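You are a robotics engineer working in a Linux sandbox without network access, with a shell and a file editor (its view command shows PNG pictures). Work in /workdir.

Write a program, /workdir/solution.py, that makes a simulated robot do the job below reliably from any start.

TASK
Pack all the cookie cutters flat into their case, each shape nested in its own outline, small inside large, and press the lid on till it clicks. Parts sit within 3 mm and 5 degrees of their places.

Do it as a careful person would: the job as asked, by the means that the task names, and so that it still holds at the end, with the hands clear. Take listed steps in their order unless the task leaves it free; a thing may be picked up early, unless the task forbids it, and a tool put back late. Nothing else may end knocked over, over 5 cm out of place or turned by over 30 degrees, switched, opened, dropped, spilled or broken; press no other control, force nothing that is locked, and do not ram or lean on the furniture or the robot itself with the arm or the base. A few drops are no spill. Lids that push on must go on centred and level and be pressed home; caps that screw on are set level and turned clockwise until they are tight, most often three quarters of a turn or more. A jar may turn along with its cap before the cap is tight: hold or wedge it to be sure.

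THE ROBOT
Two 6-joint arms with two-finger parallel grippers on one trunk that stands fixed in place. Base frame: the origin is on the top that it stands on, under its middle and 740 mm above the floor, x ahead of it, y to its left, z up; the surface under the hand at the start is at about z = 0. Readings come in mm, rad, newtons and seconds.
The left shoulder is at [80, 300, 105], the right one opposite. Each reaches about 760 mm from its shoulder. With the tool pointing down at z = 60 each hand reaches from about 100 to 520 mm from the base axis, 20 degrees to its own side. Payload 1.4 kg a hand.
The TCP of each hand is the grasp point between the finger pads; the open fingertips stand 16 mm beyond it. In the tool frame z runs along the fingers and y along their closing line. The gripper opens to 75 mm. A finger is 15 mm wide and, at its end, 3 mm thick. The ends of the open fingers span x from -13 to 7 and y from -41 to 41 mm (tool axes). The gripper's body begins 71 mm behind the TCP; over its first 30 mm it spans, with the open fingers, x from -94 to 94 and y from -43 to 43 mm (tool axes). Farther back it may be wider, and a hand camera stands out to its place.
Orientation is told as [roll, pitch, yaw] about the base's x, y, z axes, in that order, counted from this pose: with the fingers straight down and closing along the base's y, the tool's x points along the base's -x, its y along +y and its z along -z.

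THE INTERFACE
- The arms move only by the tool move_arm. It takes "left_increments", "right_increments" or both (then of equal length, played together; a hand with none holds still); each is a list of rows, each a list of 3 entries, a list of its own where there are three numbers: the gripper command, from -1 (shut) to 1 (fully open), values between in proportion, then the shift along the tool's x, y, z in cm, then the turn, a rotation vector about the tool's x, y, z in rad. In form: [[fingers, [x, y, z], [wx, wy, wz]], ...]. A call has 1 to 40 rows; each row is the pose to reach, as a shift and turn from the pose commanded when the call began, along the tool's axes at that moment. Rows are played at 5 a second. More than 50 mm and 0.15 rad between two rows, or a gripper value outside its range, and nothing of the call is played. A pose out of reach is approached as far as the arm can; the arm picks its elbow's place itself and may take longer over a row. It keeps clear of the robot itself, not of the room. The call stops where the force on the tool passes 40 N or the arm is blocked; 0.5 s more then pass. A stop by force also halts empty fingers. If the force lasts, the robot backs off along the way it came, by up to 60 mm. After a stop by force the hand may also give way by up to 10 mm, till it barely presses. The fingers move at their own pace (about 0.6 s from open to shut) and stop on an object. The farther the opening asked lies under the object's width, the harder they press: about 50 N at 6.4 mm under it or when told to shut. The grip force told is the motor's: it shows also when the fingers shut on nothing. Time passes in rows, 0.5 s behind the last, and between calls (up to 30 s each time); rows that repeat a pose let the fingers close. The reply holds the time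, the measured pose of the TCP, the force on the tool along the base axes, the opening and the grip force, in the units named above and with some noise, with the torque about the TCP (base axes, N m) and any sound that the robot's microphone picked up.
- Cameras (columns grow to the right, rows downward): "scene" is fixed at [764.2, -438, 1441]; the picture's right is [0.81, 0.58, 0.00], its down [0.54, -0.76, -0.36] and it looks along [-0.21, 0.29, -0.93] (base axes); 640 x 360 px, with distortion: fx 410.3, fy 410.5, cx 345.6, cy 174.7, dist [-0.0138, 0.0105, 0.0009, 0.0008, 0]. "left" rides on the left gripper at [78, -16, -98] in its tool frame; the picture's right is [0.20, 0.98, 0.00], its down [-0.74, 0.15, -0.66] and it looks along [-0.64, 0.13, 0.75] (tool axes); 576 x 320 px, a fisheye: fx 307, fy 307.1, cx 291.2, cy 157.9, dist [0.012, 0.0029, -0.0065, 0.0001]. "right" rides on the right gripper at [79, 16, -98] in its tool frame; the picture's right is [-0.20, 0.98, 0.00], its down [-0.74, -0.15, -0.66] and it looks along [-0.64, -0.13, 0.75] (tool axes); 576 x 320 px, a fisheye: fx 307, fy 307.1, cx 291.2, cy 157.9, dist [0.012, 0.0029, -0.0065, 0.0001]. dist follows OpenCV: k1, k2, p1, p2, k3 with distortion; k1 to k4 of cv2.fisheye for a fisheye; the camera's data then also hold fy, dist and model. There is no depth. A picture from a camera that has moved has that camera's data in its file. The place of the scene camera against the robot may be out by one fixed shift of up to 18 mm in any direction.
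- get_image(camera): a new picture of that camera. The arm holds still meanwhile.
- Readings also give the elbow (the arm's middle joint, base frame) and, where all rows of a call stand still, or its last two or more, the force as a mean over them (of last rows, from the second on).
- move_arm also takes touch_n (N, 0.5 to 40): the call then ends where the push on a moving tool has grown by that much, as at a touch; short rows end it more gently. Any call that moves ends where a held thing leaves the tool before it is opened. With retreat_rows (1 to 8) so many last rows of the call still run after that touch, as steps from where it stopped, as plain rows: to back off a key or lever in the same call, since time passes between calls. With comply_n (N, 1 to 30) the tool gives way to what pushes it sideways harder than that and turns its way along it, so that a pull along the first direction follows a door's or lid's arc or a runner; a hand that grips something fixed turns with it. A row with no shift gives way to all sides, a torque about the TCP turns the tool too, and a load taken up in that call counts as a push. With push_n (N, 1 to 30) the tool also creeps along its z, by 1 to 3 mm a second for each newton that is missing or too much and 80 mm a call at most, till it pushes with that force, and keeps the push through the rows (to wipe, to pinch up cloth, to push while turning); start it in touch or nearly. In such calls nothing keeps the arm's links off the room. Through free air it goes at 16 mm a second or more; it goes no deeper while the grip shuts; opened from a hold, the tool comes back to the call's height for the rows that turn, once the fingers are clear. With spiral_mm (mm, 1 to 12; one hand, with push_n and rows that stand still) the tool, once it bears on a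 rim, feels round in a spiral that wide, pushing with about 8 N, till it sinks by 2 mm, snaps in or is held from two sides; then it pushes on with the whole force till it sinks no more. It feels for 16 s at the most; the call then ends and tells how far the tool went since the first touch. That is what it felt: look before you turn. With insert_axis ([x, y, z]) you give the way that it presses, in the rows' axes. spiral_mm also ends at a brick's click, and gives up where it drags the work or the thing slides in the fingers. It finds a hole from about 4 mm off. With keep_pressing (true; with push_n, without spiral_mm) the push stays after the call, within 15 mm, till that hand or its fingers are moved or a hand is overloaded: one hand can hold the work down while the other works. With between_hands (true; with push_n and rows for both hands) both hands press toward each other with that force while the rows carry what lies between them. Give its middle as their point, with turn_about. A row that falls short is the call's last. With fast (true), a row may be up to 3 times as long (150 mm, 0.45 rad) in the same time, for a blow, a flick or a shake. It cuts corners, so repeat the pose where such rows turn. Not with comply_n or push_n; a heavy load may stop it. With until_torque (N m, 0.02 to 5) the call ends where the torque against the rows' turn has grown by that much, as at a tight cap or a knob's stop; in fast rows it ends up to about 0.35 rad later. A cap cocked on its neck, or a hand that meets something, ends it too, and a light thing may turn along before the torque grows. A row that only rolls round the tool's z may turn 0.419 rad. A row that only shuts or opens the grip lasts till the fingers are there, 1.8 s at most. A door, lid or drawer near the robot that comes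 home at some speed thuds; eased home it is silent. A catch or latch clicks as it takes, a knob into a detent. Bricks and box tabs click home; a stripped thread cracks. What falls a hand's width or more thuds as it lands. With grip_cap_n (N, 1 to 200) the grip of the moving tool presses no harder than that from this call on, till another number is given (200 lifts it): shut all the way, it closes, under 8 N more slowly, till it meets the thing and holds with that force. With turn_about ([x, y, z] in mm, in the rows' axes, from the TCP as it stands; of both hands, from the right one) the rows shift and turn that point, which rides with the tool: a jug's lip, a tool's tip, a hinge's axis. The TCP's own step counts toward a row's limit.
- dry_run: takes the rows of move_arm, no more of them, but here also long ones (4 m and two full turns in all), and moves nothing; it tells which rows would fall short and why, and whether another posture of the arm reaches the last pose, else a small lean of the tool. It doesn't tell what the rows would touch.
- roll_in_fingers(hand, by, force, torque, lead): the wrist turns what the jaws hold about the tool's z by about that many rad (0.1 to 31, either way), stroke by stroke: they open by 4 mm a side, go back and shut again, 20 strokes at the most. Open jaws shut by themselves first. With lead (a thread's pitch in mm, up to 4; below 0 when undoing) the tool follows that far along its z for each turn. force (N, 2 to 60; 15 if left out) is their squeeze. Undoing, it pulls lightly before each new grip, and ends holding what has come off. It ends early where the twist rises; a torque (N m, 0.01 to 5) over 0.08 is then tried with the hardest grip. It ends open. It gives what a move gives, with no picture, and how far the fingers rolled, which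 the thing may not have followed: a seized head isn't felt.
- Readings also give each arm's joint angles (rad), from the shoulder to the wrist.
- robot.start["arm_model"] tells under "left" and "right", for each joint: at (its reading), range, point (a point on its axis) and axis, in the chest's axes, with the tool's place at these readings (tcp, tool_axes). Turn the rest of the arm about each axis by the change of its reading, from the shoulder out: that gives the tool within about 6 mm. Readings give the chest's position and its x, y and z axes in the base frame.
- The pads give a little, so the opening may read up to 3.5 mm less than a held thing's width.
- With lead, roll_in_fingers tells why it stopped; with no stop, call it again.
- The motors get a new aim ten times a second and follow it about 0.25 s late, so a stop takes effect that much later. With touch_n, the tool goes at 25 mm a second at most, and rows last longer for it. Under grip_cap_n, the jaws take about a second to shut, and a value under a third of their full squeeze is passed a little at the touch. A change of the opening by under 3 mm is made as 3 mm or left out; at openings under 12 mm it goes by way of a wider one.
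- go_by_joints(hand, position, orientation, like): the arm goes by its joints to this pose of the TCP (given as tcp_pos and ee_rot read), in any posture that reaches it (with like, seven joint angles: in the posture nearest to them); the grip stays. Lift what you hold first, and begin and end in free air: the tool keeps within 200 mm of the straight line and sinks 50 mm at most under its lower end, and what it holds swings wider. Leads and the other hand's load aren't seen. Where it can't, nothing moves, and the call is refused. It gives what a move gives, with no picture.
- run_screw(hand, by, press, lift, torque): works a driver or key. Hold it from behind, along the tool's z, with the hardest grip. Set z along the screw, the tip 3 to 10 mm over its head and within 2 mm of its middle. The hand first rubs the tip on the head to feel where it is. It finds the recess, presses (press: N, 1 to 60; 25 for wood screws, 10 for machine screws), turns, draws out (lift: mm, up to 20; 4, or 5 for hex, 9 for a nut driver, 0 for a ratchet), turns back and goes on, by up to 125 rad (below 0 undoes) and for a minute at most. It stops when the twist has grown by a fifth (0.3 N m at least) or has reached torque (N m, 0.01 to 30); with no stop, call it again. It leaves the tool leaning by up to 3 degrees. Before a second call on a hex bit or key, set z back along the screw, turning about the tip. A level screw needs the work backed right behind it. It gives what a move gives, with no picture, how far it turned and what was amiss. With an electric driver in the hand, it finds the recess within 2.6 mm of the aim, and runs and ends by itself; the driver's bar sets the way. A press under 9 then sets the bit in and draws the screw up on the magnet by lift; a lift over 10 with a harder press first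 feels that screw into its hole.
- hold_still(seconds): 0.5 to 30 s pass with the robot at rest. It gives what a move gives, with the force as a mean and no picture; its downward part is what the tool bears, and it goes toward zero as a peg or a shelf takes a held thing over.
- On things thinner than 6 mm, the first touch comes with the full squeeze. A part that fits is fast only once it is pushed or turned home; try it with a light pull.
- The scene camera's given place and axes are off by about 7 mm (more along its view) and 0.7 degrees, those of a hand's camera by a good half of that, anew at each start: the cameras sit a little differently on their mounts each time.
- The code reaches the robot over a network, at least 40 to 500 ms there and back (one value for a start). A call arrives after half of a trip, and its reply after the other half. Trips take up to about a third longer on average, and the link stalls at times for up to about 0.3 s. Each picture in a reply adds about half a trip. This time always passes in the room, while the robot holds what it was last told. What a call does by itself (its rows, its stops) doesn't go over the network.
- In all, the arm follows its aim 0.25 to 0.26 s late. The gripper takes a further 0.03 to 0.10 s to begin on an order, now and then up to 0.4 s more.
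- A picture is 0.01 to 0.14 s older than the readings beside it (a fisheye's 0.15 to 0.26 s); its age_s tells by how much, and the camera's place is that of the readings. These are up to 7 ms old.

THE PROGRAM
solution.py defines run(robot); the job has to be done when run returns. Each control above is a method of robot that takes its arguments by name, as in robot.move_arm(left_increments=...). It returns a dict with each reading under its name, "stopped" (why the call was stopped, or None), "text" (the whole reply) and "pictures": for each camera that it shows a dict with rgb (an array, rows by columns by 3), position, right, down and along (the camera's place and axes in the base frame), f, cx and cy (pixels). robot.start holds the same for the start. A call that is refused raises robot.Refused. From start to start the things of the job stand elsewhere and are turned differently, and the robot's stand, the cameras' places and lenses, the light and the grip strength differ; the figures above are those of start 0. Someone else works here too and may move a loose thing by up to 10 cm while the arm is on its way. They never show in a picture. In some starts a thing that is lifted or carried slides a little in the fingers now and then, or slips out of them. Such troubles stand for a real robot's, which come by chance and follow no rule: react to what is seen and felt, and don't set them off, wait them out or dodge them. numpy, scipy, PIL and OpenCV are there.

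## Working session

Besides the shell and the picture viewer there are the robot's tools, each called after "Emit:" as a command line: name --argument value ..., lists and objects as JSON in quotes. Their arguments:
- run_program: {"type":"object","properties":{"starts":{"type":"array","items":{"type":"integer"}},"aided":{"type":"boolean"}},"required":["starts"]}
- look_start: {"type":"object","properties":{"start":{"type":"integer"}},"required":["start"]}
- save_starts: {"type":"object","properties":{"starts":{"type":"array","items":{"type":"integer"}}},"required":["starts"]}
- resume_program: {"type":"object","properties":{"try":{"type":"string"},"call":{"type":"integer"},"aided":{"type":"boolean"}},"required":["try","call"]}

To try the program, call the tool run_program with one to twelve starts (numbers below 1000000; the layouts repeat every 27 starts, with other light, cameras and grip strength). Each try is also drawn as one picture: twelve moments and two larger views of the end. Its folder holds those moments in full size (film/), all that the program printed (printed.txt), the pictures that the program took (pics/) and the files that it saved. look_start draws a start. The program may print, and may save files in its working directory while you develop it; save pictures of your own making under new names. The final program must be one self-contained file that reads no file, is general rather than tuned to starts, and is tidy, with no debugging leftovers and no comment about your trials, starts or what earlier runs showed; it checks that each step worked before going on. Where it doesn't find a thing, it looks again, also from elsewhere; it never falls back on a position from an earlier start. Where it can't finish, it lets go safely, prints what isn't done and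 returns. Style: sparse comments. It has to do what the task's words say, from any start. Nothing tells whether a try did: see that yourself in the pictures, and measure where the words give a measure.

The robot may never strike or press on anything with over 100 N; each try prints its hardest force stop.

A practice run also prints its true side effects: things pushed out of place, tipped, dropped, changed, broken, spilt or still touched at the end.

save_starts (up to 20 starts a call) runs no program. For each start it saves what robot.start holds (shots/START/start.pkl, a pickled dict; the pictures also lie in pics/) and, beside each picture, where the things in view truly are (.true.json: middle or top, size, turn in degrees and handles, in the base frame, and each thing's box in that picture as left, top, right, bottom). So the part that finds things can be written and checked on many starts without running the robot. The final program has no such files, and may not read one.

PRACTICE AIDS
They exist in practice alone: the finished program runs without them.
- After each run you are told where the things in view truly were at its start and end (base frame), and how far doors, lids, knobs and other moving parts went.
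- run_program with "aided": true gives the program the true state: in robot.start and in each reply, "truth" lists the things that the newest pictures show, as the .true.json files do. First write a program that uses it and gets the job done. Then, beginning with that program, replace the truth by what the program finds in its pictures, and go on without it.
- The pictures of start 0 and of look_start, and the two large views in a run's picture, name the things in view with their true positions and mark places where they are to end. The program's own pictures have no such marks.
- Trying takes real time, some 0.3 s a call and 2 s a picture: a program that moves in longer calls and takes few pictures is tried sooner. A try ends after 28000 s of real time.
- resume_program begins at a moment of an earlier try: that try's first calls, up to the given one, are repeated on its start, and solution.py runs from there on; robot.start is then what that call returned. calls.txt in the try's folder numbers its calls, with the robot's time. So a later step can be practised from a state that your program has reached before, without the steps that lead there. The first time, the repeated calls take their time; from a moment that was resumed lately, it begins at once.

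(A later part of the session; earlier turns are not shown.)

View /workdir/pics/s432.png

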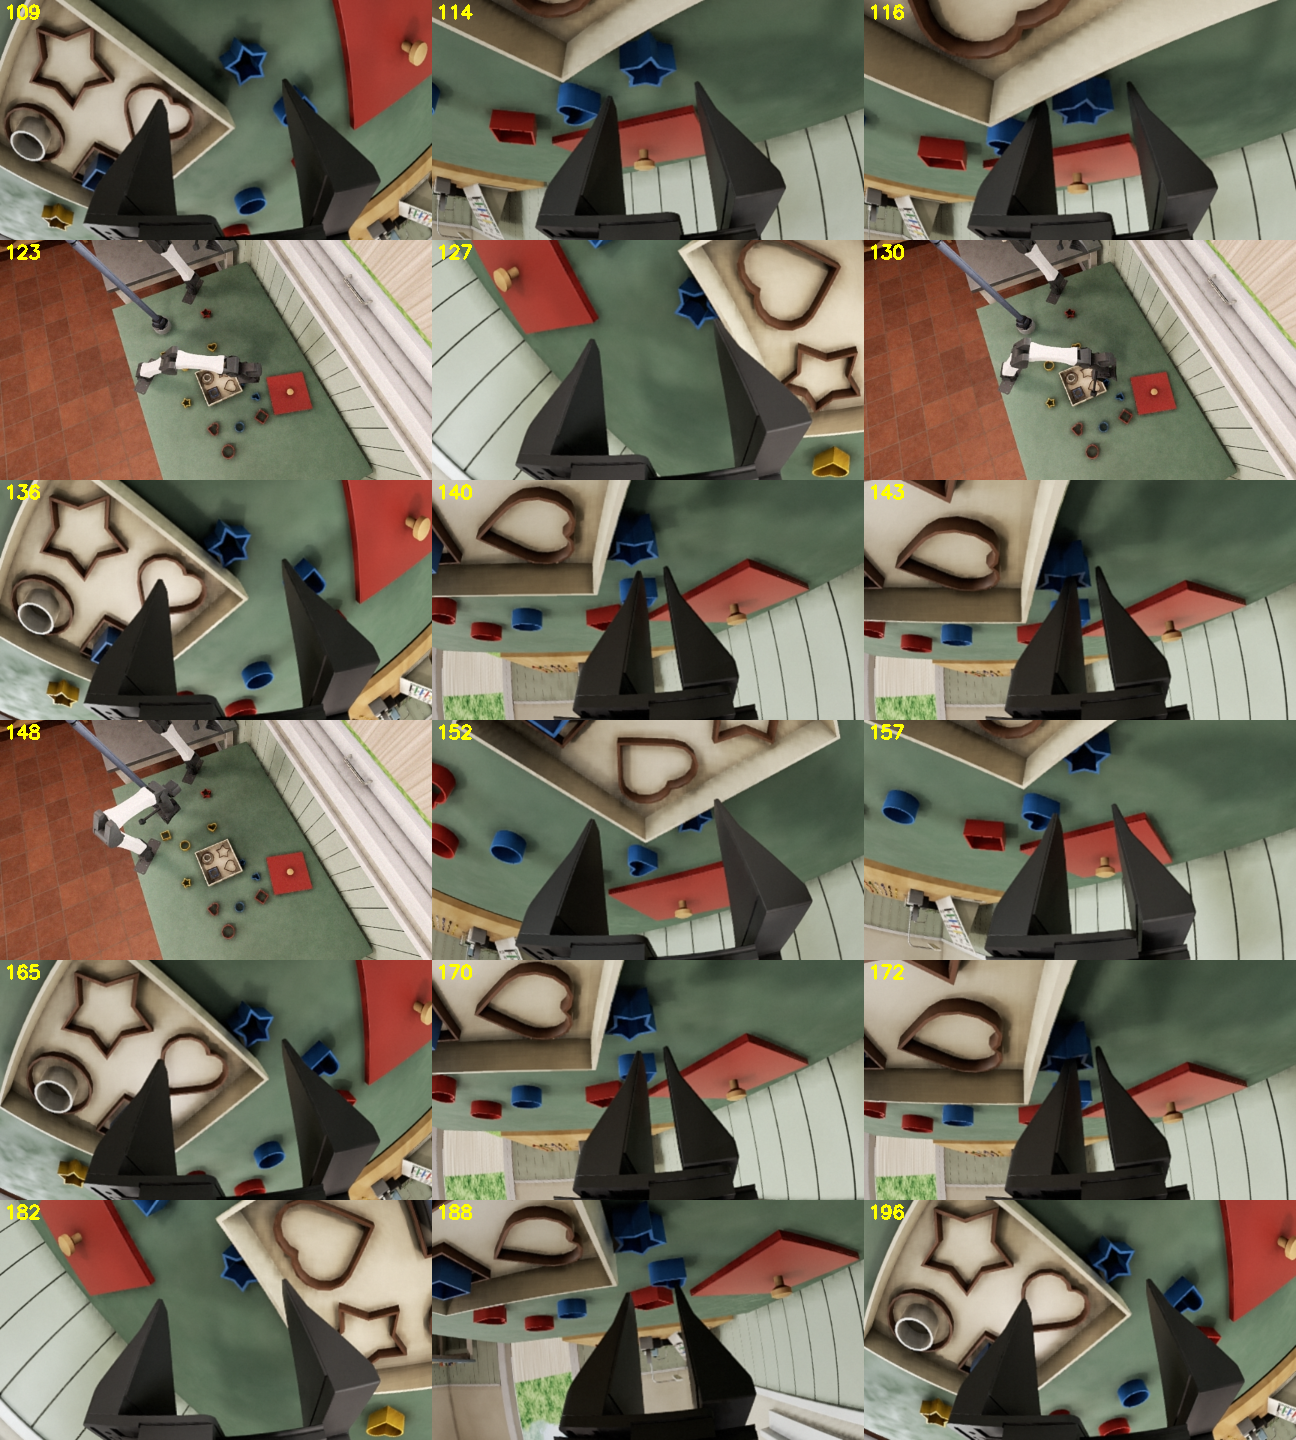

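```bash
cd /workdir; cat src/70_hand.py
```

```text
# ---------------------------------------------------------------- seeing and handling

ROUGH = (8, 8, 6, 4, 3, 2, 2)


class Worker:
    """One arm at work, with what it knows of the table. The other arm stays parked."""

    def __init__(self, robot):
        self.robot, self.arm, self.idle = robot, Arm(robot, 'left'), Arm(robot, 'right')
        self.table = Table((self.arm, self.idle))
        self.main = self.plan = self.goal = self.held = self.sight = None
        self.held_width = self.attempts = self.setbacks = 0
        self.dropped_at = np.zeros(3)

    @property
    def grasp(self):
        """The held thing in the tool's frame; sight has it in the camera's."""
        return self.arm.mount() @ self.sight

    def survey(self, picture=None):
        picture = picture or self.robot.get_image(camera='scene')['pictures']['scene']
        self.table.update(View(picture), np.vstack([POLE] + [arm.balls(arm.q) for arm in (self.arm, self.idle)]))
        if isinstance(self.held, Lid):
            self.table.lid = None
        log('survey', ' '.join(f'{c.level}{(c.shape or "")[:2]}' for c in self.table.loose), self.table.shift())  #D

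    def fold(self, arm, goal):
        arm.anchor()
        if not arm.follow([arm.angles(blend(arm.tool(), goal, s)) for s in np.linspace(0, 1, 6)[1:]]):
            print(f'The {arm.side} arm did not fold all the way.')

    def prepare(self):
        """Folds both arms out of the view, chooses the one nearer to the case and calibrates it there."""
        table = self.table
        if self.main is None:
            self.survey(self.robot.start['pictures']['scene'])
            for radius in (210, 170):
                for arm in (self.arm, self.idle):
                    self.fold(arm, arm.folded(radius))
                self.survey()
                if table.case is not None:
                    break
            else:
                raise Trouble('the case was not found')
            at = table.case[:3, 3]
            self.arm, self.idle = sorted((self.arm, self.idle), key=lambda arm: norm(arm.chain.base - at))
            self.main = self.arm
            self.fold(self.idle, self.idle.parked())
        self.calibrate()

    def calibrate(self):
        """Looks at the case from three sides, which tells how the arm's readings and the scene camera are off."""
        table, told = self.table, self.table.case
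        self.plan = Planner(self.arm, self.idle, table)
        self.find_case(fresh=True)
        for roll in (1.3, -1.3):
            if self.go_to_first(self.plan.viewpoints(apply(table.case, (0, 0, CASE_FLOOR)), [roll], [85, 110])):
                self.see_case(self.look(), wide=True)
        table.trust['case'] = 1
        self.stand_back(0)
        place, share = table.top.case
        if share > .5 and norm((place - told)[:2, 3]) > 35:
            told = place
        log('SHIFT', (table.case - told)[:2, 3], share, (table.case - place)[:2, 3])  #D
        table.shift_by((table.case - told)[:2, 3])
        table.trust['case'] = .68
        self.survey()
        self.stand_back(1)

    def change_arms(self):
        if not self.go_to_first([self.arm.parked(), self.arm.folded(175), self.arm.folded(210)]):
            raise Trouble('the arm could not be folded')
        self.arm, self.idle = self.idle, self.arm
        self.calibrate()

    def nearer_to_idle(self, thing):
        at = thing.place[:2, 3]
        return self.arm is self.main and norm(at - self.idle.chain.base[:2]) < norm(at - self.arm.chain.base[:2])

    def move(self, path, **options):
        if not self.arm.follow(path, **options):
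            raise Trouble('the arm was stopped')

    def travel(self, path):
        self.move(path)
        self.arm.anchor()

    def climb(self):
        """Goes up to the travel height; after a stop, by a way that the robot agrees to."""
        arm = self.arm
        for path in self.plan.escapes(arm.q):
            if arm.sure or not path or not arm.objection(path):
                break
        else:
            path = self.plan.climb(arm.q)
        if path:
            self.move(path, step=18)
        if not arm.sure:
            arm.anchor()

    def way_to(self, q, onward=()):
        """A clear way to the joint angles that the robot has agreed to, or None."""
        if not self.arm.sure:
            self.climb()
        self.goal = self.arm.tool(([q] + list(onward))[-1])
        for path in itertools.islice(self.plan.routes(self.arm.q, q), 12):
            objection = self.arm.objection(path + list(onward))
            if objection != 'way':
                return None if objection else path
        return None

    def go_to_first(self, poses):
        for q in map(self.arm.angles, poses[:16]):
            path = self.arm.chain.margin(q) > 0 and self.way_to(q)
            if path:
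                self.travel(path)
                return True
        return False

    def go_and_look(self, target, attempt, **options):
        """Takes a picture of a point, from a different side at each attempt."""
        rolls = [(0, .8, -.8, 1.6, -1.6), (.8, 1.6), (-.8, -1.6), (0,)][attempt % 4]
        if self.held is None:
            self.arm.opening = 75.
        if not self.go_to_first(self.plan.viewpoints(target, rolls, **options)):
            self.go_to_first(self.plan.viewpoints(target))
        return self.look()

    def stand_back(self, attempt):
        """Takes a scene picture with the arm out of the way, to one side or the other."""
        swings = np.linspace(-1.2, 1.2, 9)
        poses = [raised(self.arm.folded(200, swing), 10) for swing in swings]
        costs = [3 * self.plan.rate(T, 75) for T in poses] + swings * (-1) ** attempt
        poses = [poses[k] for k in np.argsort(costs) if costs[k] < np.inf]
        if poses and not self.go_to_first(poses) and self.held is None:
            self.arm.jump(self.arm.angles(raised(poses[0], 40)))
        self.survey()

    def look(self):
        return self.arm.look(empty=self.held is None)

    def contents(self, case):
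        return [(cutter.body, case @ cutter.place) for nest in self.table.nests.values() for cutter in nest[-1:]]

    def load_in_view(self):
        return [] if self.held is None else [(self.held.body, self.sight)]

    def see_case(self, view, wide=False, fresh=False):
        """The case in the camera's frame, or None."""
        body, start = case_body(), inv(self.arm.camera()) @ self.table.case

        def fit_from(T, slide, reaches=ROUGH):
            T = view.slide(body, T, slide, self.load_in_view() + self.contents(T)) if slide else T
            return view.fit(body, T, (15, 15, 15, .08, .08, .1), reaches, self.load_in_view() + self.contents(T))

        fit = fit_from(start, 0)
        if fresh or not fit.good(.62, 60):
            turns = np.arange(4) * PI / 2 if wide and not any(self.table.nests.values()) else [0]
            starts = [start @ flat(0, 0, turn + more) for turn in turns for more in ((0, .14, -.14) if wide else [0])]
            fit = best_fit([fit_from(T, 80 if wide else 40) for T in starts] + [fit], 50)
            if wide and not fit.good(.62, 60):
                starts = [pose(unit(start[:3, 3]) * farther) @ T for T in starts for farther in (-34, -17, 0, 17, 34)]
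                fit = best_fit([fit_from(T, 80, (14, 11) + ROUGH) for T in starts] + [fit], 50)
        log('case', fit.share, fit.count, twist(inv(start) @ fit.place) * [1, 1, 1, 1e3, 1e3, 1e3], quiet=True)  #D
        if not fit.good(.5, 50):
            return None
        self.table.case, self.table.trust['case'] = self.arm.learn('case', fit, fresh), .68
        return fit.place

    def find_case(self, fresh=False):
        for attempt in range(5):
            view = self.go_and_look(apply(self.table.case, (0, 0, CASE_FLOOR)), attempt, heights=(110, 150))
            if self.see_case(view, True, fresh) is not None:
                return
            self.table.trust['case'] = .35
            self.stand_back(attempt)
        raise Trouble('the case was not found')

    def match_cutter(self, view, level, near, radius, foot):
        """The best fit and shape for a cutter of that size on the table or, with a foot over 0, on a thing."""
        table, camera = self.table, self.arm.camera()
        case = inv(camera) @ table.case
        others = self.contents(case) + [(case_body(), case)] if foot else []
        packed = [(table.case @ c.place)[:2, 3] for nest in table.nests.values() for c in nest if c.level == level]

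        def covers(xy):
            if not foot:
                return table.covers(xy, 6)
            return sum((norm(xy - at) < 34 - NEST_STEP * level for at in packed), ~table.covers(xy, 45)) > 0

        def best(starts, spread):
            fits = [(view.fit(cutter_body(shape, level), inv(camera) @ T, spread, others=others), shape)
                    for shape, T in starts]
            return max(fits, key=lambda f: f[0].share * (f[0].count > 30), default=(Fit(None, 0, 0, None), None))

        guesses = view.guess_cutters(camera, level, table.missing(level), near, radius, foot, covers)
        fit, shape = best(guesses[:6], (8, 8, 5, .04, .04, .2))
        if guesses and not fit.good(.72):
            tilts = [pose(HEIGHT * UP + z * UP, np.r_[turn, 0]) @ pose(-HEIGHT * UP)
                     for z in (5, 18) for turn in np.vstack([[0, 0], circle(.33, 6)])]
            guesses = [(shape, T @ tilt) for shape, T in guesses[:3] for tilt in tilts]
            fit, shape = best(guesses, (10, 10, 10, .2, .2, .2))
        if not fit.good(.72):
            guesses = view.guess_leaning(camera, level, table.missing(level), near, radius, foot)
            fit, shape = best(guesses[:16], (10, 10, 10, .2, .2, .2))
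        log('spot', level, near, foot, shape, fit.share, fit.count)  #D
        return fit, shape

    def spot_cutter(self, view, level, near, radius):
        """The cutter of that size that shows around a point, or None. The table takes note of it."""
        table = self.table
        for foot in (0., CASE_RIDGE)[:1 + table.covers(near, radius)]:
            fit, shape = self.match_cutter(view, level, near, radius, foot)
            if fit.good(.72) and norm(fit.place[:3, 3]) < 400:
                break
        else:
            return None
        cutter = Cutter(level, None, shape)
        self.note(cutter, fit, fresh=True)
        if cutter.on_side and apply(inv(cutter.place), self.dropped_at)[2] > HEIGHT / 2:
            cutter.swap_ends()  # both ends look alike; it has most likely toppled away from where it fell
        for old in [c for c in table.loose if c.level == level]:
            if old.shape == shape or norm((old.place - cutter.place)[:2, 3]) < 40:
                table.loose.remove(old)
                if not old.shape and not foot:
                    table.refine_shift((cutter.place - old.place)[:2, 3])
        table.loose.append(cutter)
        return cutter

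    def note(self, cutter, fit, fresh=False):
        place = self.arm.camera() @ fit.place
        if abs(place[2, 3]) < 10 + 5 * fresh and tilt_of(place) < .08 and not self.table.covers(place[:2, 3]):
            self.arm.learn('thing', fit, fresh)
            place = self.arm.camera() @ fit.place
        cutter.place = levelled(place, place[2, 3]) if tilt_of(place) < .06 else place

    def see_again(self, cutter):
        view, back = self.look(), inv(self.arm.camera())
        others = self.contents(back @ self.table.case) + [(case_body(), back @ self.table.case)]
        for slide in (False, True):
            start = view.slide(cutter.body, back @ cutter.place, 30) if slide else back @ cutter.place
            fit = view.fit(cutter.body, start, (8, 8, 6, .04, .04, .1), ROUGH, others)
            log('again', fit.share, fit.count, twist(inv(back @ cutter.place) @ fit.place) * [1, 1, 1, 1e3, 1e3, 1e3], quiet=True)  #D
            if fit.good(.62 if slide else .7):
                return self.note(cutter, fit)
        trouble, cutter.shape = Trouble(f'the {cutter} is not where it was'), None
        raise trouble

    def see_held(self, view, case=None, known=True):
        """Measures how the thing sits in the fingers. A faint picture does not overrule a known pose."""
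        body, start = self.held.body, self.sight
        others = [] if case is None else self.contents(case) + [(case_body(), case)]
        fit = view.fit(body, start, (4, 4, 4, .08, .08, .1), ROUGH, others)
        if not fit.good(.78):
            pad = inv(self.arm.mount()) @ PAD
            starts = [view.slide(body, pad @ pose(turn=(0, turn, 0)) @ inv(pad) @ start, 30)
                      for turn in (0, .2, -.2, .4, -.4)]
            slides = [flat(0, 0, turn, 6) for turn in (0, .08, -.08)]
            if self.held.shape == 'lid':
                slides += [pose(5 * UP, np.r_[turn, 0]) for turn in circle(.2, 8)]
            starts += [pad @ slide @ inv(pad) @ start for slide in slides]
            for _ in range(2):
                fit = best_fit([view.fit(body, T, (8, 8, 8, .2, .2, .2), ROUGH, others) for T in starts] + [fit])
                starts = [fit.place]
            steady = view.fit(body, start, (.1, .1, .1, .002, .002, .002), (2, 2), others)
            log('steady', steady.share, fit.share, quiet=True)  #D
            if known and steady.share > max(fit.share - .17, .3):
                return
        log('held', fit.share, fit.count, twist(inv(start) @ fit.place) * [1, 1, 1, 1e3, 1e3, 1e3], quiet=True)  #D
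        if not fit.good(.55):
            raise Trouble(f'the {self.held} does not show in the fingers')
        self.sight = fit.place
        self.plan.carry(self.held, self.grasp)

    def holds(self):
        """Whether the thing is still in the fingers."""
        if self.held_width > 20 and self.arm.width < 8:
            return False
        try:
            self.see_held(self.look())
        except Trouble:
            return self.arm.width > 8
        return True

    def hover(self, thing, grips):
        """Goes to just over the first grip that has a clear way, and returns that grip or None."""
        for grip in grips:
            goal = self.arm.angles(thing.place @ inv(grip.open) @ grip.back)
            path = self.way_to(self.plan.lifted(goal, 34), [goal])
            if path:
                log('pick', str(thing), thing.place[:3, 3], 'cost', grip.cost, 'q', goal * 1000, 'tilt', tilt_of(inv(grip.open) @ DOWN), grip.opening)  #D
                self.arm.opening = grip.opening
                self.travel(path)
                return grip
        return None

    def approach(self, thing, grip):
        """The joint angles at which the hovering tool comes down. For a far cutter the elbow stays as it is."""
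        arm, goal = self.arm, thing.place @ inv(grip.open) @ grip.back
        if grip.foot is None:
            return arm.angles(goal)
        tip = grip.open @ grip.foot
        return arm.q + arm.turns_for(tip, goal @ tip, -arm.miss(tip, goal @ tip)[:3])

    def reach(self, thing, grips, see):
        """Sets the open fingers about a thing. grips() plans for its place, and see() measures that anew."""
        arm, plan = self.arm, self.plan
        for attempt in range(2):
            grip = self.hover(thing, grips())
            if grip is None:
                return None
            see(thing)
            goal = self.approach(thing, grip)
            off = norm((arm.tool() - arm.tool(goal))[:2, 3])
            if arm.chain.margin(goal) > .018 and off < (30 if grip.foot is None else 7 + 8 * attempt):
                break
        else:
            raise Trouble(f'the {thing} is not where it was')
        if off > 8:
            self.move([plan.lifted(goal, 34)], step=12)
        self.move([plan.lifted(goal, rise) for rise in (28, 19, 10, 0)], step=12)
        see(thing)
        tolerance = np.array([2, 2, 1.2, .05, .05, 1 if thing.shape in ('round', 'lid') else .06])
        if grip.foot is not None:
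            arrived = self.creep(thing, grip)
        elif grip.back[2, 3]:
            arm.trim(inv(grip.back) @ grip.open, thing.place, tolerance * [3, 1.5, 2, 2, 2, 2], 2)
            arrived = self.glide(thing.place @ inv(grip.open), -grip.back[2, 3])
        else:
            log('at grasp', arm.miss(grip.open, thing.place) * [1, 1, 1, 1e3, 1e3, 1e3])  #D
            arm.trim(grip.open, thing.place, tolerance * np.interp(arm.q[2], (.7, .9), (2.4, 1)))
            log('at grasp', arm.miss(grip.open, thing.place) * [1, 1, 1, 1e3, 1e3, 1e3])  #D
            arrived = norm(arm.miss(grip.open, thing.place) / tolerance) < 2.6
        if not arrived:
            self.back_off(grip)
            raise Trouble(f'the fingers did not get down beside the {thing}')
        return grip

    def creep(self, cutter, grip):
        """Slides the lower fingertip up to the wall: the shoulder bears down while the wrist leans out."""
        arm, tip, order = self.arm, grip.open @ grip.foot, None
        for attempt in range(9):
            foot = cutter.place @ grip.foot
            miss = arm.miss(tip, foot)[:3]
            log('creep', miss, tilt_of(arm.tool() @ DOWN), cutter.place[:3, 3], tilt_of(cutter.place), arm.motor * 1000, (arm.aim - arm.motor) * 1000)  #D
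            if miss[0] > -1.6 - .15 * attempt and (miss[2] < 4 or miss[0] > 1.5):
                return miss[2] < 4 and abs(miss[1]) < 4.5
            step = arm.turns_for(tip, foot, -miss * [1, 1, 0])
            if order is None and abs(step[0]) > .0018 and attempt < 3:
                arm.nudge(step * BY_BASE)
            else:
                if order is None:
                    order = arm.motor + arm.friction(arm.drag, BY_SHOULDER, arm.q)
                    order += arm.shoulder_turn(foot, miss[2] + 6)
                else:
                    order = order + arm.shoulder_turn(foot, .7 * max(miss[2] - 1.5, 0))
                    order += step * min(.8, .025 / abs(step[3])) * (miss[2] < 6)
                if not arm.play(arm.spaced([arm.aim, order], 8, False) + [order] * 2):
                    return False
            self.see_again(cutter)
        return False

    def glide(self, goal, length):
        """Goes along the fingers to a little past the goal; each step makes up for the miss of the one before."""
        arm, lead = self.arm, np.zeros(3)
        elbow = FOREARM_BEND + np.interp(tilt_of(goal @ DOWN), (1.15, 1.3), (.32, .22))
        past = max([0] + [d for d in range(8) if arm.angles(goal @ pose((0, 0, d)))[2] > elbow])
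        for ahead in np.linspace(9 - length, past, int((length + past) / 7)):
            stop = goal @ pose((0, 0, ahead))
            self.move([arm.angles(pose(lead) @ stop)], step=6, free=False)
            miss = (stop - arm.tool())[:3, 3]
            log('glide', miss, arm.q[2])  #D
            lead += miss
            lead -= stop[:3, 2] * (lead @ stop[:3, 2]) / 2
        return norm(miss) < 9

    def back_off(self, grip):
        arm = self.arm
        arm.grip(grip.opening)
        if grip.back[2, 3]:
            self.move([arm.angles(arm.tool() @ grip.back)], step=6, free=False)

    def tip_up(self, cutter, grip):
        """Hooks the upper finger over a far cutter's rim and draws back, so that the wall leans into the fingers."""
        arm, tip, foot = self.arm, grip.open @ grip.foot, cutter.place @ grip.foot
        arm.play([arm.aim + BY_WRIST * (arm.motor - arm.aim + .045)])
        arm.grip(grip.opening - 4 - 6 * np.cos(tilt_of(grip.open @ DOWN)))
        order = arm.motor + .045 * BY_WRIST + arm.friction(arm.drag, -BY_SHOULDER, arm.q) / 2
        arm.play([order])
        for _ in range(3):
            left = 11 + arm.miss(tip, foot)[0]
            if left > 1.5:
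                order = order + arm.turns_for(tip, foot, (-min(left, 7), 0, 0)) * (BY_SHOULDER + BY_WRIST)
                arm.play(arm.spaced([arm.aim, order], 5, False) + [order])
        log('tipped', arm.miss(tip, foot)[:3], arm.width)  #D

    def shut(self, thing, grip, force):
        arm = self.arm
        if grip.foot is not None:
            self.tip_up(thing, grip)
        arm.grip(0, grip_cap_n=force)
        log('take', str(thing), grip.width, arm.width, arm.miss(grip.open, thing.place)[:3])  #D
        if not -7 < arm.width - grip.width < 5:
            self.back_off(grip)
            raise Trouble(f'the fingers missed the {thing}')

    def pick(self, thing, grips, see):
        """Takes a thing, lifts it and looks how it sits. False if there is no way to it."""
        arm, grip = self.arm, self.reach(thing, grips, see)
        if grip is None:
            return False
        self.shut(thing, grip, 200. if thing.shape == 'lid' else 18.)
        self.held, self.sight, self.held_width, self.attempts = thing, inv(arm.mount()) @ grip.shut, arm.width, 0
        self.plan.carry(thing, grip.shut)
        self.table.remove(thing)
        self.climb()
        self.see_held(self.look(), known=False)
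        return True

    def shove(self, cutter):
        """Pushes a cutter that no grip gets at to a freer spot. False if there is no way to."""
        arm, push = self.arm, self.hover(cutter, self.plan.shoves(cutter))
        if push is None:
            return False
        start, end = cutter.place @ inv(push.open), cutter.place @ inv(push.shut)
        self.move([self.plan.lifted(arm.angles(start), rise) for rise in (20, 10, 0)], step=12, free=False)
        cutter.place, cutter.shape = end @ push.open, None
        self.move([arm.angles(blend(start, end, s)) for s in (.25, .5, .75, 1)], step=8, free=False)
        log('shoved', start[:3, 3], arm.tool()[:3, 3])  #D
        self.climb()
        return True

    def let_go(self, rise=34., back=0.):
        """Opens the fingers and lifts them, after drawing them back by that much from under a leaning thing."""
        arm, self.held = self.arm, None
        self.plan.carry()
        arm.grip(arm.width + 14)
        if back:
            self.move([arm.angles(flat(*-back * unit(arm.tool()[:2, 2])) @ arm.tool())], step=6, free=False)
        self.move([self.plan.lifted(arm.q, rise * s) for s in (.3, .6, 1)], step=12)

    def free_places(self, radius):
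        """Spots of bare table in easy reach with room for a thing of that radius, and their costs."""
        table, base = self.table, self.main.chain.base[:2]
        xy = base + np.vstack([circle(r, int(r / 6)) for r in range(240, 580, 35)])
        inner = morph(table.top.top, cv2.MORPH_ERODE, 2 * radius + 40)
        xy = xy[inner[cell(xy)] & (norm(xy) > radius + 110) & (xy[:, 0] > base[0])
                & (norm(xy - self.arm.chain.base[:2]) < 580) & (norm(xy - self.idle.tool()[:2, 3]) > radius + 130)]
        room = table.room(np.c_[xy, np.zeros(len(xy))], ['table']) - radius
        xy, room = xy[room > 18], room[room > 18]
        unseen = ring_mean(~table.bare, 0, radius + 12)[cell(xy)]
        return xy, 40 / room + 8 * unseen + np.abs(norm(xy - base) - 380) / 100

    def lowest_rest(self):
        """The held thing just over the table: level, or else leaning on its edge so that the hand stays clear."""
        tool, P = inv(self.grasp), self.held.outline
        corners = np.vstack([np.c_[P, np.full(len(P), z)] for z in (0, HEIGHT)])
        for lean in np.arange(0, tilt_of(tool @ DOWN) + .01, .1):
            T = pose(turn=lean * unit(np.cross(UP, tool[:3, 2])))
            T = raised(T, -apply(T, corners)[:, 2].min())
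            X, want = self.plan.points(T @ tool, self.arm.width + 14)
            height = (want - X[:, 2])[:-len(P)].max() + .5
            if height < 7:
                break
        return raised(T, max(height, 0))

    def set_aside(self, handy):
        """Stands the held thing on a free spot, if possible in a pose that is handy for the next grip."""
        arm, plan, table, thing = self.arm, self.plan, self.table, self.held
        (xy, costs), rest, options = self.free_places(thing.radius), self.lowest_rest(), []
        costs += norm(xy - arm.tool()[:2, 3]) / 200
        for k in np.argsort(costs)[:40]:
            places = [flat(*xy[k], yaw) @ rest for yaw in np.arange(12) * PI / 6]
            rates = [plan.rate(place @ inv(self.grasp), arm.width + 14) for place in places]
            options += [(costs[k] + rates[j], places[j]) for j in np.argsort(rates)[:3]]
        places = [place for cost, place in sorted(options, key=lambda o: o[0]) if cost < np.inf]
        plan.carry()
        best = list(itertools.islice((place for place in places[:80] if handy(levelled(place))), 1))
        plan.carry(thing, self.grasp)
        for place in best + places[:12]:
            goal = arm.angles(place @ inv(self.grasp))
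            path = self.way_to(plan.lifted(goal, 36), [goal])
            if path:
                break
        else:
            raise Trouble(f'there is no free spot for the {thing}')
        log('aside', place[:2, 3], len(best), tilt_of(place), place[2, 3])  #D
        self.travel(path)
        if not self.holds():
            raise Trouble(f'the {thing} has slipped out')
        place = flat(*place[:2, 3], yaw_of(place @ inv(rest))) @ self.lowest_rest()
        goal = arm.angles(place @ inv(self.grasp))
        self.move([plan.lifted(goal, rise) for rise in (20, 10, 0)], step=10, free=False)
        log('put down', arm.miss(self.grasp, place) * [1, 1, 1, 1e3, 1e3, 1e3])  #D
        if (arm.tool() @ self.grasp - place)[2, 3] > 9:
            table.bare &= norm(GRID - place[:2, 3]) > 60
            raise Trouble(f'the {thing} does not come down on the table')
        table.add(thing, levelled(arm.tool() @ self.grasp))
        self.let_go(back=34 * (abs(self.grasp[1, 2]) > .8))

    def recover(self, attempt):
        """Gets back to a known state after a trouble."""
        arm, table, thing = self.arm, self.table, self.held
        if self.plan is None:
            return
        self.plan.shunned += [] if self.goal is None else [self.goal]
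        for cutter in table.loose:
            if cutter.on_side:
                cutter.shape = None
        if thing is not None:
            arm.opening = 0
            arm.play([arm.aim] * 10)
            if not self.holds():
                print(f'The {thing} has slipped out of the fingers.')
                place = levelled(arm.tool() @ self.grasp)
                table.add(thing if thing.shape == 'lid' else Cutter(thing.level, None), place)
                self.held, self.dropped_at = None, place[:3, 3]
                self.plan.carry()
        self.climb()
        if attempt > 2:
            self.stand_back(attempt)
        else:
            self.survey()

    def persist(self, step, tries):
        """Repeats a step that went wrong."""
        for attempt in range(tries):
            try:
                self.setbacks = attempt
                if attempt:
                    self.recover(attempt)
                return step()
            except (Trouble, self.robot.Refused, ValueError, cv2.error) as trouble:
                log('TROUBLE', trouble, '' if isinstance(trouble, Trouble) else __import__('traceback').format_exc())  #D
                if attempt == tries - 1:
                    raise Trouble(trouble)
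                print(f'Trying again: {trouble}.')

    def let_go_safely(self):
        try:
            self.persist(lambda: self.held is None or self.set_aside(lambda place: True), 3)
        except Trouble:
            height = self.table.room(self.plan.points(self.arm.tool(), self.arm.width)[0]).min()
            self.arm.follow([self.plan.lifted(self.arm.q, -height * s) for s in (.3, .6, 1)], step=8, free=False)
            self.arm.grip(75)
            self.held = None
        if self.plan is not None:
            self.arm.follow(self.plan.climb(self.arm.q), step=18)
```

```bash
cd /workdir; cat src/75_pack.py src/90_run.py src/60_table.py
```

```text
class Packer(Worker):
    """Packs the cutters from the smallest on, each larger one lowered over those in its pocket."""

    def __init__(self, robot):
        super().__init__(robot)
        self.redone = dict.fromkeys(POCKETS, 0)

    def fit_packed(self, view, case, cutter, spread, reaches=(6, 4, 3, 2, 2), shift=np.eye(4)):
        others = [(c.body, case @ c.place) for c in self.table.nests[cutter.shape] if c is not cutter]
        others += self.load_in_view() + [(case_body(), case)]
        return view.fit(cutter.body, case @ cutter.place @ shift, spread, reaches, others)

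    def seek_packed(self, view, case, cutter):
        """Fits a cutter that lies flat in its pocket, but may have been pushed."""
        spread = (3, 3, .3, .008, .008, .08)
        fit = self.fit_packed(view, case, cutter, spread)
        shifts = [flat(*xy) for xy in np.r_[circle(4, 6), circle(8, 10)]] + [flat(0, 0, .2), flat(0, 0, -.2)]
        if not fit.good(.72):
            fit = best_fit([fit] + [self.fit_packed(view, case, cutter, spread, shift=T) for T in shifts], 20)
        return fit

    def see_inner(self, view, case, cutter):
        """Measures a packed cutter that the held one partly hides, the more so the lower it is."""
        high = (inv(case) @ self.sight)[2, 3] > CASE_FLOOR + HEIGHT + 9
        spread = (2, 2, .3, .008, .008, .05)
        fit = self.seek_packed(view, case, cutter) if high else self.fit_packed(view, case, cutter, spread)
        steady = self.fit_packed(view, case, cutter, (.1, .1, .1, .002, .002, .002), (2, 2))
        log('  nest', cutter.level, high, fit.share, steady.share, fit.count, twist(inv(self.table.seat(cutter.shape)) @ inv(case) @ fit.place) * [1, 1, 1, 1e3, 1e3, 1e3], quiet=True)  #D
        if fit.good(min(max(steady.share + .17, .5), .75), 20):
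            cutter.place = levelled(inv(case) @ fit.place, CASE_FLOOR)
        elif high and not steady.good(.3, 10):
            raise Trouble(f'the {cutter} does not show in its pocket')

    def see_pocket(self, seat, over_nest):
        """Where the held cutter has to go: on its seat, or else round the one that stands there."""
        view, cutter, before = self.look(), self.held, self.table.case
        case = self.see_case(view)
        self.see_held(view, case)
        if case is None or gap(before, self.table.case)[0] > 20:
            raise Trouble('the case is not where it was')
        if over_nest:
            inner = self.table.nests[cutter.shape][-1]
            self.see_inner(view, case, inner)
            turn = wrap(yaw_of(inner.place) - yaw_of(seat), 2 * PI / SYMMETRY[cutter.shape])
            seat = flat(*inner.place[:2, 3], yaw_of(seat) + turn, CASE_FLOOR)
        goal = self.arm.camera() @ case @ seat
        if cutter.shape == 'round':
            goal = goal @ flat(0, 0, yaw_of(inv(goal) @ self.arm.tool() @ self.grasp))
        return goal

    def line_up(self, seat, over_nest, height):
        """Holds the cutter a little above a height, such that the shoulder lowers it onto its goal there."""
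        arm, cutter = self.arm, self.held
        lean = np.interp(self.plan.polar(arm.tool()[:2, 3])[1], (170, 300), (.02, .035))
        tolerance = np.array([.55, .55, 2.2, lean, lean, 1 if cutter.shape == 'round' else .022])
        threaded = bool(self.table.nests[cutter.shape]) and not over_nest
        for attempt in range(9):
            goal = raised(self.see_pocket(seat, over_nest), height)
            rise, *turn = arm.miss(self.grasp, goal)[2:5]
            cocked = threaded and norm(turn) > .09
            stop = arm.swung(goal, max(rise + 1, 4.5) if cocked else np.clip(rise, 4.5, 6))
            miss = arm.miss(self.grasp, stop)
            log('line up', height, rise, miss * [1, 1, 1, 1e3, 1e3, 1e3], norm(miss / tolerance))  #D
            if norm(miss / tolerance / [1, 1, 1.5, 2, 2, 1]) < 1.15 + .15 * attempt and not cocked:
                return goal
            if self.plan.rate(goal @ inv(self.grasp), arm.width, [cutter.shape], 0) == np.inf:
                raise Trouble(f'the {cutter} sits too badly in the fingers')
            if rise < 2.5:
                arm.sink(self.grasp, stop)
            if attempt % 3 == 2:
                arm.anchor()
            if not threaded and (norm(miss[:2]) > 5 or miss[2] > 8 or norm(miss[3:]) > .08):
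                self.move([arm.angles(raised(stop, 4) @ inv(self.grasp))], step=8)
            arm.trim(self.grasp, stop, tolerance, 4 + int(max(miss[2], 0) / 6))
        raise Trouble(f'the {cutter} could not be lined up')

    def pass_rim(self, seat, over_nest, rim):
        """Lowers the held cutter past a rim of that height."""
        arm = self.arm
        for _ in range(4):
            goal = self.line_up(seat, over_nest, rim - 1)
            arm.sink(self.grasp, raised(goal, -min(5.5, rim - 1.5)))
            miss = arm.miss(self.grasp, self.see_pocket(seat, over_nest))
            log('passed', rim, miss * [1, 1, 1, 1e3, 1e3, 1e3])  #D
            if miss[2] + 20 * norm(miss[3:5]) < max(rim - 2, 4) and norm(miss[:2]) < 2.5:
                return
            aside = arm.miss(self.grasp, goal)
            if norm(aside[:2]) > 2 and self.table.nests[self.held.shape]:  # it would hook the inner one on its way up
                arm.trim(self.grasp, raised(goal, aside[2] + 1), np.array([1, 1, 2, .05, .05, 1]), 2)
            arm.sink(self.grasp, raised(goal, 5))
            if over_nest and miss[2] < rim + 2:
                self.move([arm.angles(raised(goal, 25) @ inv(self.grasp))], step=8)
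        raise Trouble(f'the {self.held} does not go in')

    def centre_nest(self, seat, rim):
        """Steers the held cutter past its seat, so that its wall pushes a stray one inside it to the middle."""
        cutter = self.held
        inner = max(self.table.nests[cutter.shape], key=lambda c: norm((c.place - seat)[:2, 3]))
        off = (inner.place - seat)[:2, 3]
        if norm(off) > 1.7:
            play = (NEST_STEP - WALL) * (inner.level - cutter.level)
            log('SHEPHERD', str(inner), off)  #D
            self.line_up(flat(*-unit(off) * (play - .7)) @ seat, False, rim - 1)
            inner.place = flat(*-off + .7 * unit(off)) @ inner.place

    def settle(self, seat):
        """Takes the held cutter down to the floor of its pocket."""
        arm, nest = self.arm, self.table.nests[self.held.shape]
        rim = CASE_RIDGE - CASE_FLOOR if self.held.level == 0 else 2.5
        if nest:
            self.pass_rim(seat, True, HEIGHT)
        try:
            if nest:  # pushed high up, the inner ones would tip and jam
                arm.sink(self.grasp, raised(self.table.case @ seat, rim + 4), plumb=True)
                log('slid', arm.miss(self.grasp, self.table.case @ seat) * [1, 1, 1, 1e3, 1e3, 1e3])  #D
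                self.centre_nest(seat, rim)
            self.pass_rim(seat, False, rim)
        except Trouble:
            miss = arm.miss(self.grasp, self.table.case @ seat)
            log('LOW trouble', miss)  #D
            aside, over = (6, 18) if nest else (3, 12)
            if arm.width < self.held_width - 12 or norm(miss[:2]) > aside or miss[2] > over:
                raise
            arm.sink(self.grasp, self.table.case @ seat, plumb=True)

    def insert(self):
        """Sets the held cutter into its pocket. False if this grip does not allow it."""
        arm, plan, table, cutter = self.arm, self.plan, self.table, self.held
        if arm is not self.main or not table.due(cutter) or tilt_of(self.grasp @ DOWN) > .63 or arm.width < 15:
            return False
        seats = [table.seat(cutter.shape, k) for k in range(SYMMETRY[cutter.shape])]
        costs = [plan.rate_fine(table.case @ seat @ inv(self.grasp), arm.width + 14, [cutter.shape]) for seat in seats]
        for seat in (seats[k] for k in np.argsort(costs)[:8] if costs[k] < np.inf):
            goal = arm.angles(table.case @ seat @ inv(self.grasp))
            path = self.way_to(plan.lifted(goal, HEIGHT + 15), [goal])
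            if path:
                break
            plan.shunned.append(self.goal)
        else:
            return False
        self.travel(path)
        self.settle(seat)
        cutter.place = levelled(inv(table.case) @ arm.tool() @ self.grasp, CASE_FLOOR)
        table.nests[cutter.shape].append(cutter)
        self.let_go()
        self.check_nest(cutter.shape, at_hand=True)
        return True

    def off_seat(self, cutter):
        """A packed cutter's distance from its seat in mm, and its turn or lean in degrees."""
        off = inv(self.table.seat(cutter.shape)) @ cutter.place
        turn = wrap(yaw_of(off), 2 * PI / SYMMETRY[cutter.shape]) * (cutter.shape != 'round')
        return norm(off[:3, 3]), np.degrees(max(abs(turn), tilt_of(off), abs(off[2, 3]) / 30))

    def measure_nest(self, view, case, nest):
        """How far each cutter of a nest is off its seat; nan for those that do not show."""
        outer, off = nest[-1], np.full((len(nest), 2), np.nan)
        lying, free = self.seek_packed(view, case, outer), self.fit_packed(view, case, outer, (4, 4, 4, .1, .1, .1))
        log('CHECK', str(outer), lying.share, free.share, twist(inv(case @ self.table.seat(outer.shape)) @ lying.place)[:2], twist(inv(case @ self.table.seat(outer.shape)) @ free.place)[:5] * [1, 1, 1, 1e3, 1e3])  #D
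        if lying.good(max(.62, free.share - .12)):
            outer.place = levelled(inv(case) @ lying.place, CASE_FLOOR)
            off[-1] = self.off_seat(outer)
        elif free.good(.75):
            outer.place = inv(case) @ free.place
            off[-1] = self.off_seat(outer)
        for k, cutter in reversed(list(enumerate(nest[:-1]))):
            fit = self.fit_packed(view, case, cutter, (1.5, 1.5, .3, .008, .008, .03), (4, 3, 2, 2))
            if fit.good(.6, 20):
                cutter.place = levelled(inv(case) @ fit.place, CASE_FLOOR)
                off[k] = self.off_seat(cutter)
        log('  inner', off.ravel())  #D
        return off

    def check_nest(self, shape, at_hand=False):
        """Looks at a nest, from more sides if in doubt, and marks a cutter that has to be set in anew."""
        table, nest, sights = self.table, self.table.nests[shape], []
        limit = np.minimum(np.array([2.15, 3.8]) * (1 + .1 * self.redone[shape]), (2.9, 4.8))
        if nest[-1].level > 0:  # the next larger cutter will centre this nest
            limit[0] = 4.5
        for attempt in range(-at_hand, 4):
            target = apply(table.case @ table.seat(shape), HEIGHT * UP)
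            view = self.go_and_look(target, attempt) if attempt >= 0 else self.look()
            case = self.see_case(view)
            if case is None:
                self.find_case()
                continue
            off = self.measure_nest(view, case, nest)
            if np.isfinite(off[-1]).all():
                sights.append(off)
                bad = np.ma.median(np.ma.masked_invalid(sights), axis=0).filled(0) > limit
                unseen = nest[-1].level == 0 and np.isnan(sights).all(0).any()
                if len(sights) == 3 or not (bad.any() or unseen):
                    break
        if sights and not bad.any():
            return
        self.redone[shape] += 1
        if not sights:
            cutter = table.unpack(shape)
            trouble, cutter.shape = Trouble(f'the {cutter} does not show in its pocket'), None
            raise trouble
        nest[np.argmax(bad[:, 1]) if bad[:, 1].any() else -1].faulty = True
        raise Trouble(f'the {nest[np.argmax(bad.any(1))]} is not on its seat')

    def find_cutter(self, spot):
        """Looks for the cutter that the table has at a spot. None if there is none."""
        near = spot.place[:2, 3]
        for attempt in range(3):
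            view = self.go_and_look(np.r_[near, HEIGHT / 2], attempt + self.setbacks)
            cutter = self.spot_cutter(view, spot.level, near, 40 + 40 * attempt)
            if cutter:
                self.table.remove(spot)
                return cutter
        log('PHANTOM', str(spot), near)  #D
        self.table.remove(spot)
        self.table.empty_spots.append(spot)
        self.survey()
        return None

    def search(self, level):
        """Looks all over the table for a cutter, first where the scene picture does not show it bare."""
        table = self.table
        unknown = cv2.blur(np.float32(table.top.top & ~table.top.bare), (61, 61))
        targets = [xy for xy in GRID[::58, ::58].reshape(-1, 2)
                   if table.overhang[cell(xy)] < 30 and self.plan.polar(xy)[1] < 780 and xy[0] > 0]
        for xy in [table.case[:2, 3]] + sorted(targets, key=lambda xy: -unknown[cell(xy)]):
            view = self.go_and_look(np.r_[xy, HEIGHT / 2], len(self.plan.shunned), heights=(150, 200))
            self.spot_cutter(view, level, xy, 130)
            self.survey()
            spots = [c for c in table.loose if c.level == level]
            if spots:
                return spots
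        table.empty_spots.clear()
        raise Trouble(f'a {SIZES[level]} cutter was not found')

    def take(self, spot):
        """Picks a cutter up, across it or else by a wall. False if there is no way to it."""
        cutter, plan = spot if spot.shape else self.find_cutter(spot), self.plan
        if cutter is None:
            return False
        # From above, one on its side shows too few edges for a closer look; the wide open fingers need none.
        if cutter.on_side and self.pick(cutter, lambda: plan.straddles(cutter), lambda cutter: None):
            return True
        return (self.pick(cutter, lambda: plan.picks(cutter, cutter.place), self.see_again)
                or self.pick(cutter, lambda: plan.pinches(cutter), self.see_again))

    def fetch(self, spot):
        """Takes a cutter or one that is in its way, with the other arm if need be."""
        cutter = spot if spot.shape else self.find_cutter(spot)
        if cutter is None:
            return
        near = [c for c in self.table.loose if gap(c.place, cutter.place)[0] < c.radius + cutter.radius + 25]
        near.sort(key=lambda c: c.level)
        around = [c for c in near if c.level < cutter.level and norm((c.place - cutter.place)[:2, 3]) < 15]
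        if any(self.take(c) for c in dict.fromkeys(around + [cutter] + near) if c in self.table.loose):
            return
        if self.nearer_to_idle(cutter):
            self.change_arms()
            if self.take(cutter):
                return
        if self.setbacks and not self.table.covers(cutter.place[:2, 3]) and self.shove(cutter):
            return
        trouble, cutter.shape = Trouble(f'there is no clear way to the {cutter}'), None
        raise trouble

    def next_cutter(self):
        """The cutter to take next: one that lies amiss in the case, else one of the smallest. None if all are in."""
        table = self.table
        strays = [c for c in table.loose if table.covers(c.place[:2, 3]) and table.missing(c.level)]
        if strays:
            return max(strays, key=lambda c: c.place[2, 3])
        for shape, nest in table.nests.items():
            if any(cutter.faulty for cutter in nest):
                return table.unpack(shape)
        for level in (3, 2, 1, 0):
            if table.missing(level):
                spots = [c for c in table.loose if c.level == level] or self.search(level)
                return min(spots, key=lambda c: abs(self.plan.polar(c.place[:2, 3])[1] - 330) - 1000 * bool(c.shape))
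        return None

    def stow(self):
        """Packs the held cutter, or else stands it aside for a better grip."""
        cutter, plan = self.held, self.plan
        self.attempts += 1
        if self.attempts > 1:
            self.find_case()
        if self.attempts > 2 or not self.insert():
            self.set_aside(lambda place: any(grip.cost < 50 for grip in plan.picks(cutter, place)))
            if self.attempts > 1 and self.table.nests[cutter.shape]:
                self.check_nest(cutter.shape)
        self.survey()

    def pack_next(self):
        """Packs one more cutter. True once all are in and have been looked over."""
        if self.held is None:
            if self.arm is not self.main:
                self.change_arms()
            cutter = self.next_cutter()
            if cutter is None:
                for shape in POCKETS:
                    self.check_nest(shape)
                return True
            self.fetch(cutter)
        if self.held is not None:
            self.stow()
        return False

    def pack(self):
        if not any(self.persist(self.pack_next, 14) for _ in range(60)):
            raise Trouble('the cutters did not all go in')


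def run(robot):
    job = Closer(robot)
    try:
        job.persist(job.prepare, 3)
        job.pack()
        job.persist(job.close, 12)
        print('The cutters are packed and the lid has clicked shut.')
    except Trouble as trouble:
        job.let_go_safely()
        left = [f'{SIZES[level]} {shape}' for level in range(4) for shape in job.table.missing(level)]
        print(f'Not done, as {trouble}. Not packed: {", ".join(left) or "none"}.',
              'The lid has clicked.' if job.clicked else 'The lid is not on.')
# ---------------------------------------------------------------- the scene picture

CELL = 3.
GRID = np.stack(np.meshgrid(np.arange(-420, 1020, CELL), np.arange(-900, 900, CELL), indexing='ij'), -1)


def disc(size):
    return cv2.getStructuringElement(cv2.MORPH_ELLIPSE, (int(size / CELL) | 1,) * 2)


def morph(mask, operation, size):
    return cv2.morphologyEx(mask.astype(np.uint8), operation, disc(size)) > 0


def ring_mean(image, inner, outer):
    span = np.arange(-(outer // CELL), outer // CELL + 1) * CELL
    radius = np.hypot(span, span[:, None])
    kernel = ((radius >= inner) & (radius <= outer)).astype(np.float32)
    return cv2.filter2D(image.astype(np.float32), -1, kernel / kernel.sum())


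def blobs(mask):
    count, labels = cv2.connectedComponents(mask.astype(np.uint8))
    return [labels == k for k in range(1, count)]


def convex(mask):
    hull = cv2.convexHull(cv2.findNonZero(np.uint8(mask)))
    return cv2.fillConvexPoly(np.zeros(mask.shape, np.uint8), hull, 1) > 0


def in_square(xy, place, half):
    return np.abs((xy - place[:2, 3]) @ place[:2, :2]).max(-1) < half


def cell(xy):
    index = np.clip((xy - GRID[0, 0]) / CELL + .5, 0, np.array(GRID.shape[:2]) - 1)
    return tuple(np.moveaxis(index.astype(int), -1, 0))


class TopView:
    """The scene picture seen from straight above, sorted by colour against the table's own."""

    def __init__(self, view, camera, balls):
        X = apply(inv(camera), np.dstack([GRID, GRID[..., 0] * 0 + HEIGHT / 2]))
        uv = view.pixel(X)
        shown = view.inside(uv) & (X[..., 2] > 0)
        logs = np.log(cv2.remap(view.rgb, uv.astype(np.float32), None, cv2.INTER_LINEAR) + 10)
        tones = np.dstack([logs[..., 0] - logs[..., 1], logs[..., 1], logs[..., 2] - logs[..., 1]])
        front = shown & (np.abs(GRID - [330, 0]) < [270, 420]).all(-1)
        front &= tones @ [2, 0, 1] < np.percentile(tones[front] @ [2, 0, 1], 55)
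        tones -= np.median(tones[front], axis=0)
        plain = shown & (np.abs(tones[..., 0]) < .11) & (np.abs(tones[..., 2]) < .15)
        main = morph(morph(plain & (tones[..., 0] < .085), cv2.MORPH_OPEN, 30), cv2.MORPH_CLOSE, 110)
        self.top = convex(max(blobs(main), key=np.sum))
        weight = (plain & self.top).astype(np.float32)[..., None] + 1e-4
        tones -= cv2.blur(tones * weight, (51, 51)) / cv2.blur(weight, (51, 51))[..., None]
        red, light, blue = np.moveaxis(tones * shown[..., None], -1, 0)
        self.bare = shown & self.top & (np.abs(red) < .08) & (np.abs(blue) < .1) & (np.abs(light + .1) < .3)
        self.light, self.shown = light, shown
        self.inks = {'red': ramp(red, .15, .35) * ramp(blue, -.12, 0) * ramp(red - blue, .05, .15),
                     'yellow': ramp(-blue, .08, .25) * ramp(red, .03, .12),
                     'blue': ramp(blue, .12, .3) * ramp(-red, -.15, -.05)}
        self.hidden = np.zeros(main.shape, np.uint8)
        eye = camera[:3, 3]
        for x, y, z, radius in balls:
            scale = eye[2] / (eye[2] - z)
            at = (eye[:2] + ([x, y] - eye[:2]) * scale - GRID[0, 0]) / CELL
            cv2.circle(self.hidden, (int(at[1]), int(at[0])), int((radius * scale + 10) / CELL), 1, -1)
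        self.hidden = (self.hidden > 0) | ~shown
        self.lid = self.find_square(ramp(red, .3, .5), LID_HALF)
        self.case = self.find_square(ramp(light + 2 * red, .12, .3) * ramp(-red, -.55, -.4), CASE_HALF)

    def find_square(self, ink, half):
        """The pose of the square of that size that the ink fills best, and how well it does."""
        ink = np.where(self.hidden, .3, ink * self.top).astype(np.float32)
        span = np.arange(-54, 55) * CELL
        local, best = np.stack(np.meshgrid(span, span, indexing='ij'), -1), (None, 0.)
        for yaw in np.arange(0, PI / 2, PI / 48):
            size = np.abs(local @ flat(0, 0, yaw)[:2, :2]).max(-1) - half
            inside, outside = size < 0, (size >= 0) & (size < 18)
            score = cv2.filter2D(ink, -1, np.float32(inside / inside.sum() - .6 * outside / outside.sum()))
            if score.max() > best[1]:
                best = flat(*GRID.reshape(-1, 2)[score.argmax()], yaw), score.max()
        return best

    def cutters(self, covered):
        """Level and place of each uncovered ring. A white one shows as a pale rim about a shaded inside."""
        for (place, share), half in ((self.lid, LID_HALF), (self.case, CASE_HALF)):
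            if share > .5:
                covered = covered | in_square(GRID, place, half + 12)
        around, rim, found = ring_mean(self.bare, 40, 52), ring_mean(self.light, 14, 21), []
        free = morph(self.top, cv2.MORPH_ERODE, 50) & ~covered & ~self.hidden & (around > .3)
        for level, colour in enumerate(COLOURS):
            if colour == 'white':
                score = cv2.GaussianBlur(rim - ring_mean(self.light, 0, 8), (0, 0), 1)
                ok = (score > .45) & (rim > -.15) & (around > .6)
            else:
                ink = self.inks[colour] * ~covered
                score = ring_mean(ink, 0, 36 - 4 * level) - ring_mean(ink, 42 - 4 * level, 54 - 4 * level)
                score = cv2.GaussianBlur(score, (0, 0), 2)
                ok = score > .13
            ok &= free & (score == cv2.dilate(score, disc(80)))
            found += [(level, xy) for xy in GRID[ok] if all(norm(xy - other) > 40 for _, other in found)]
        return found
```

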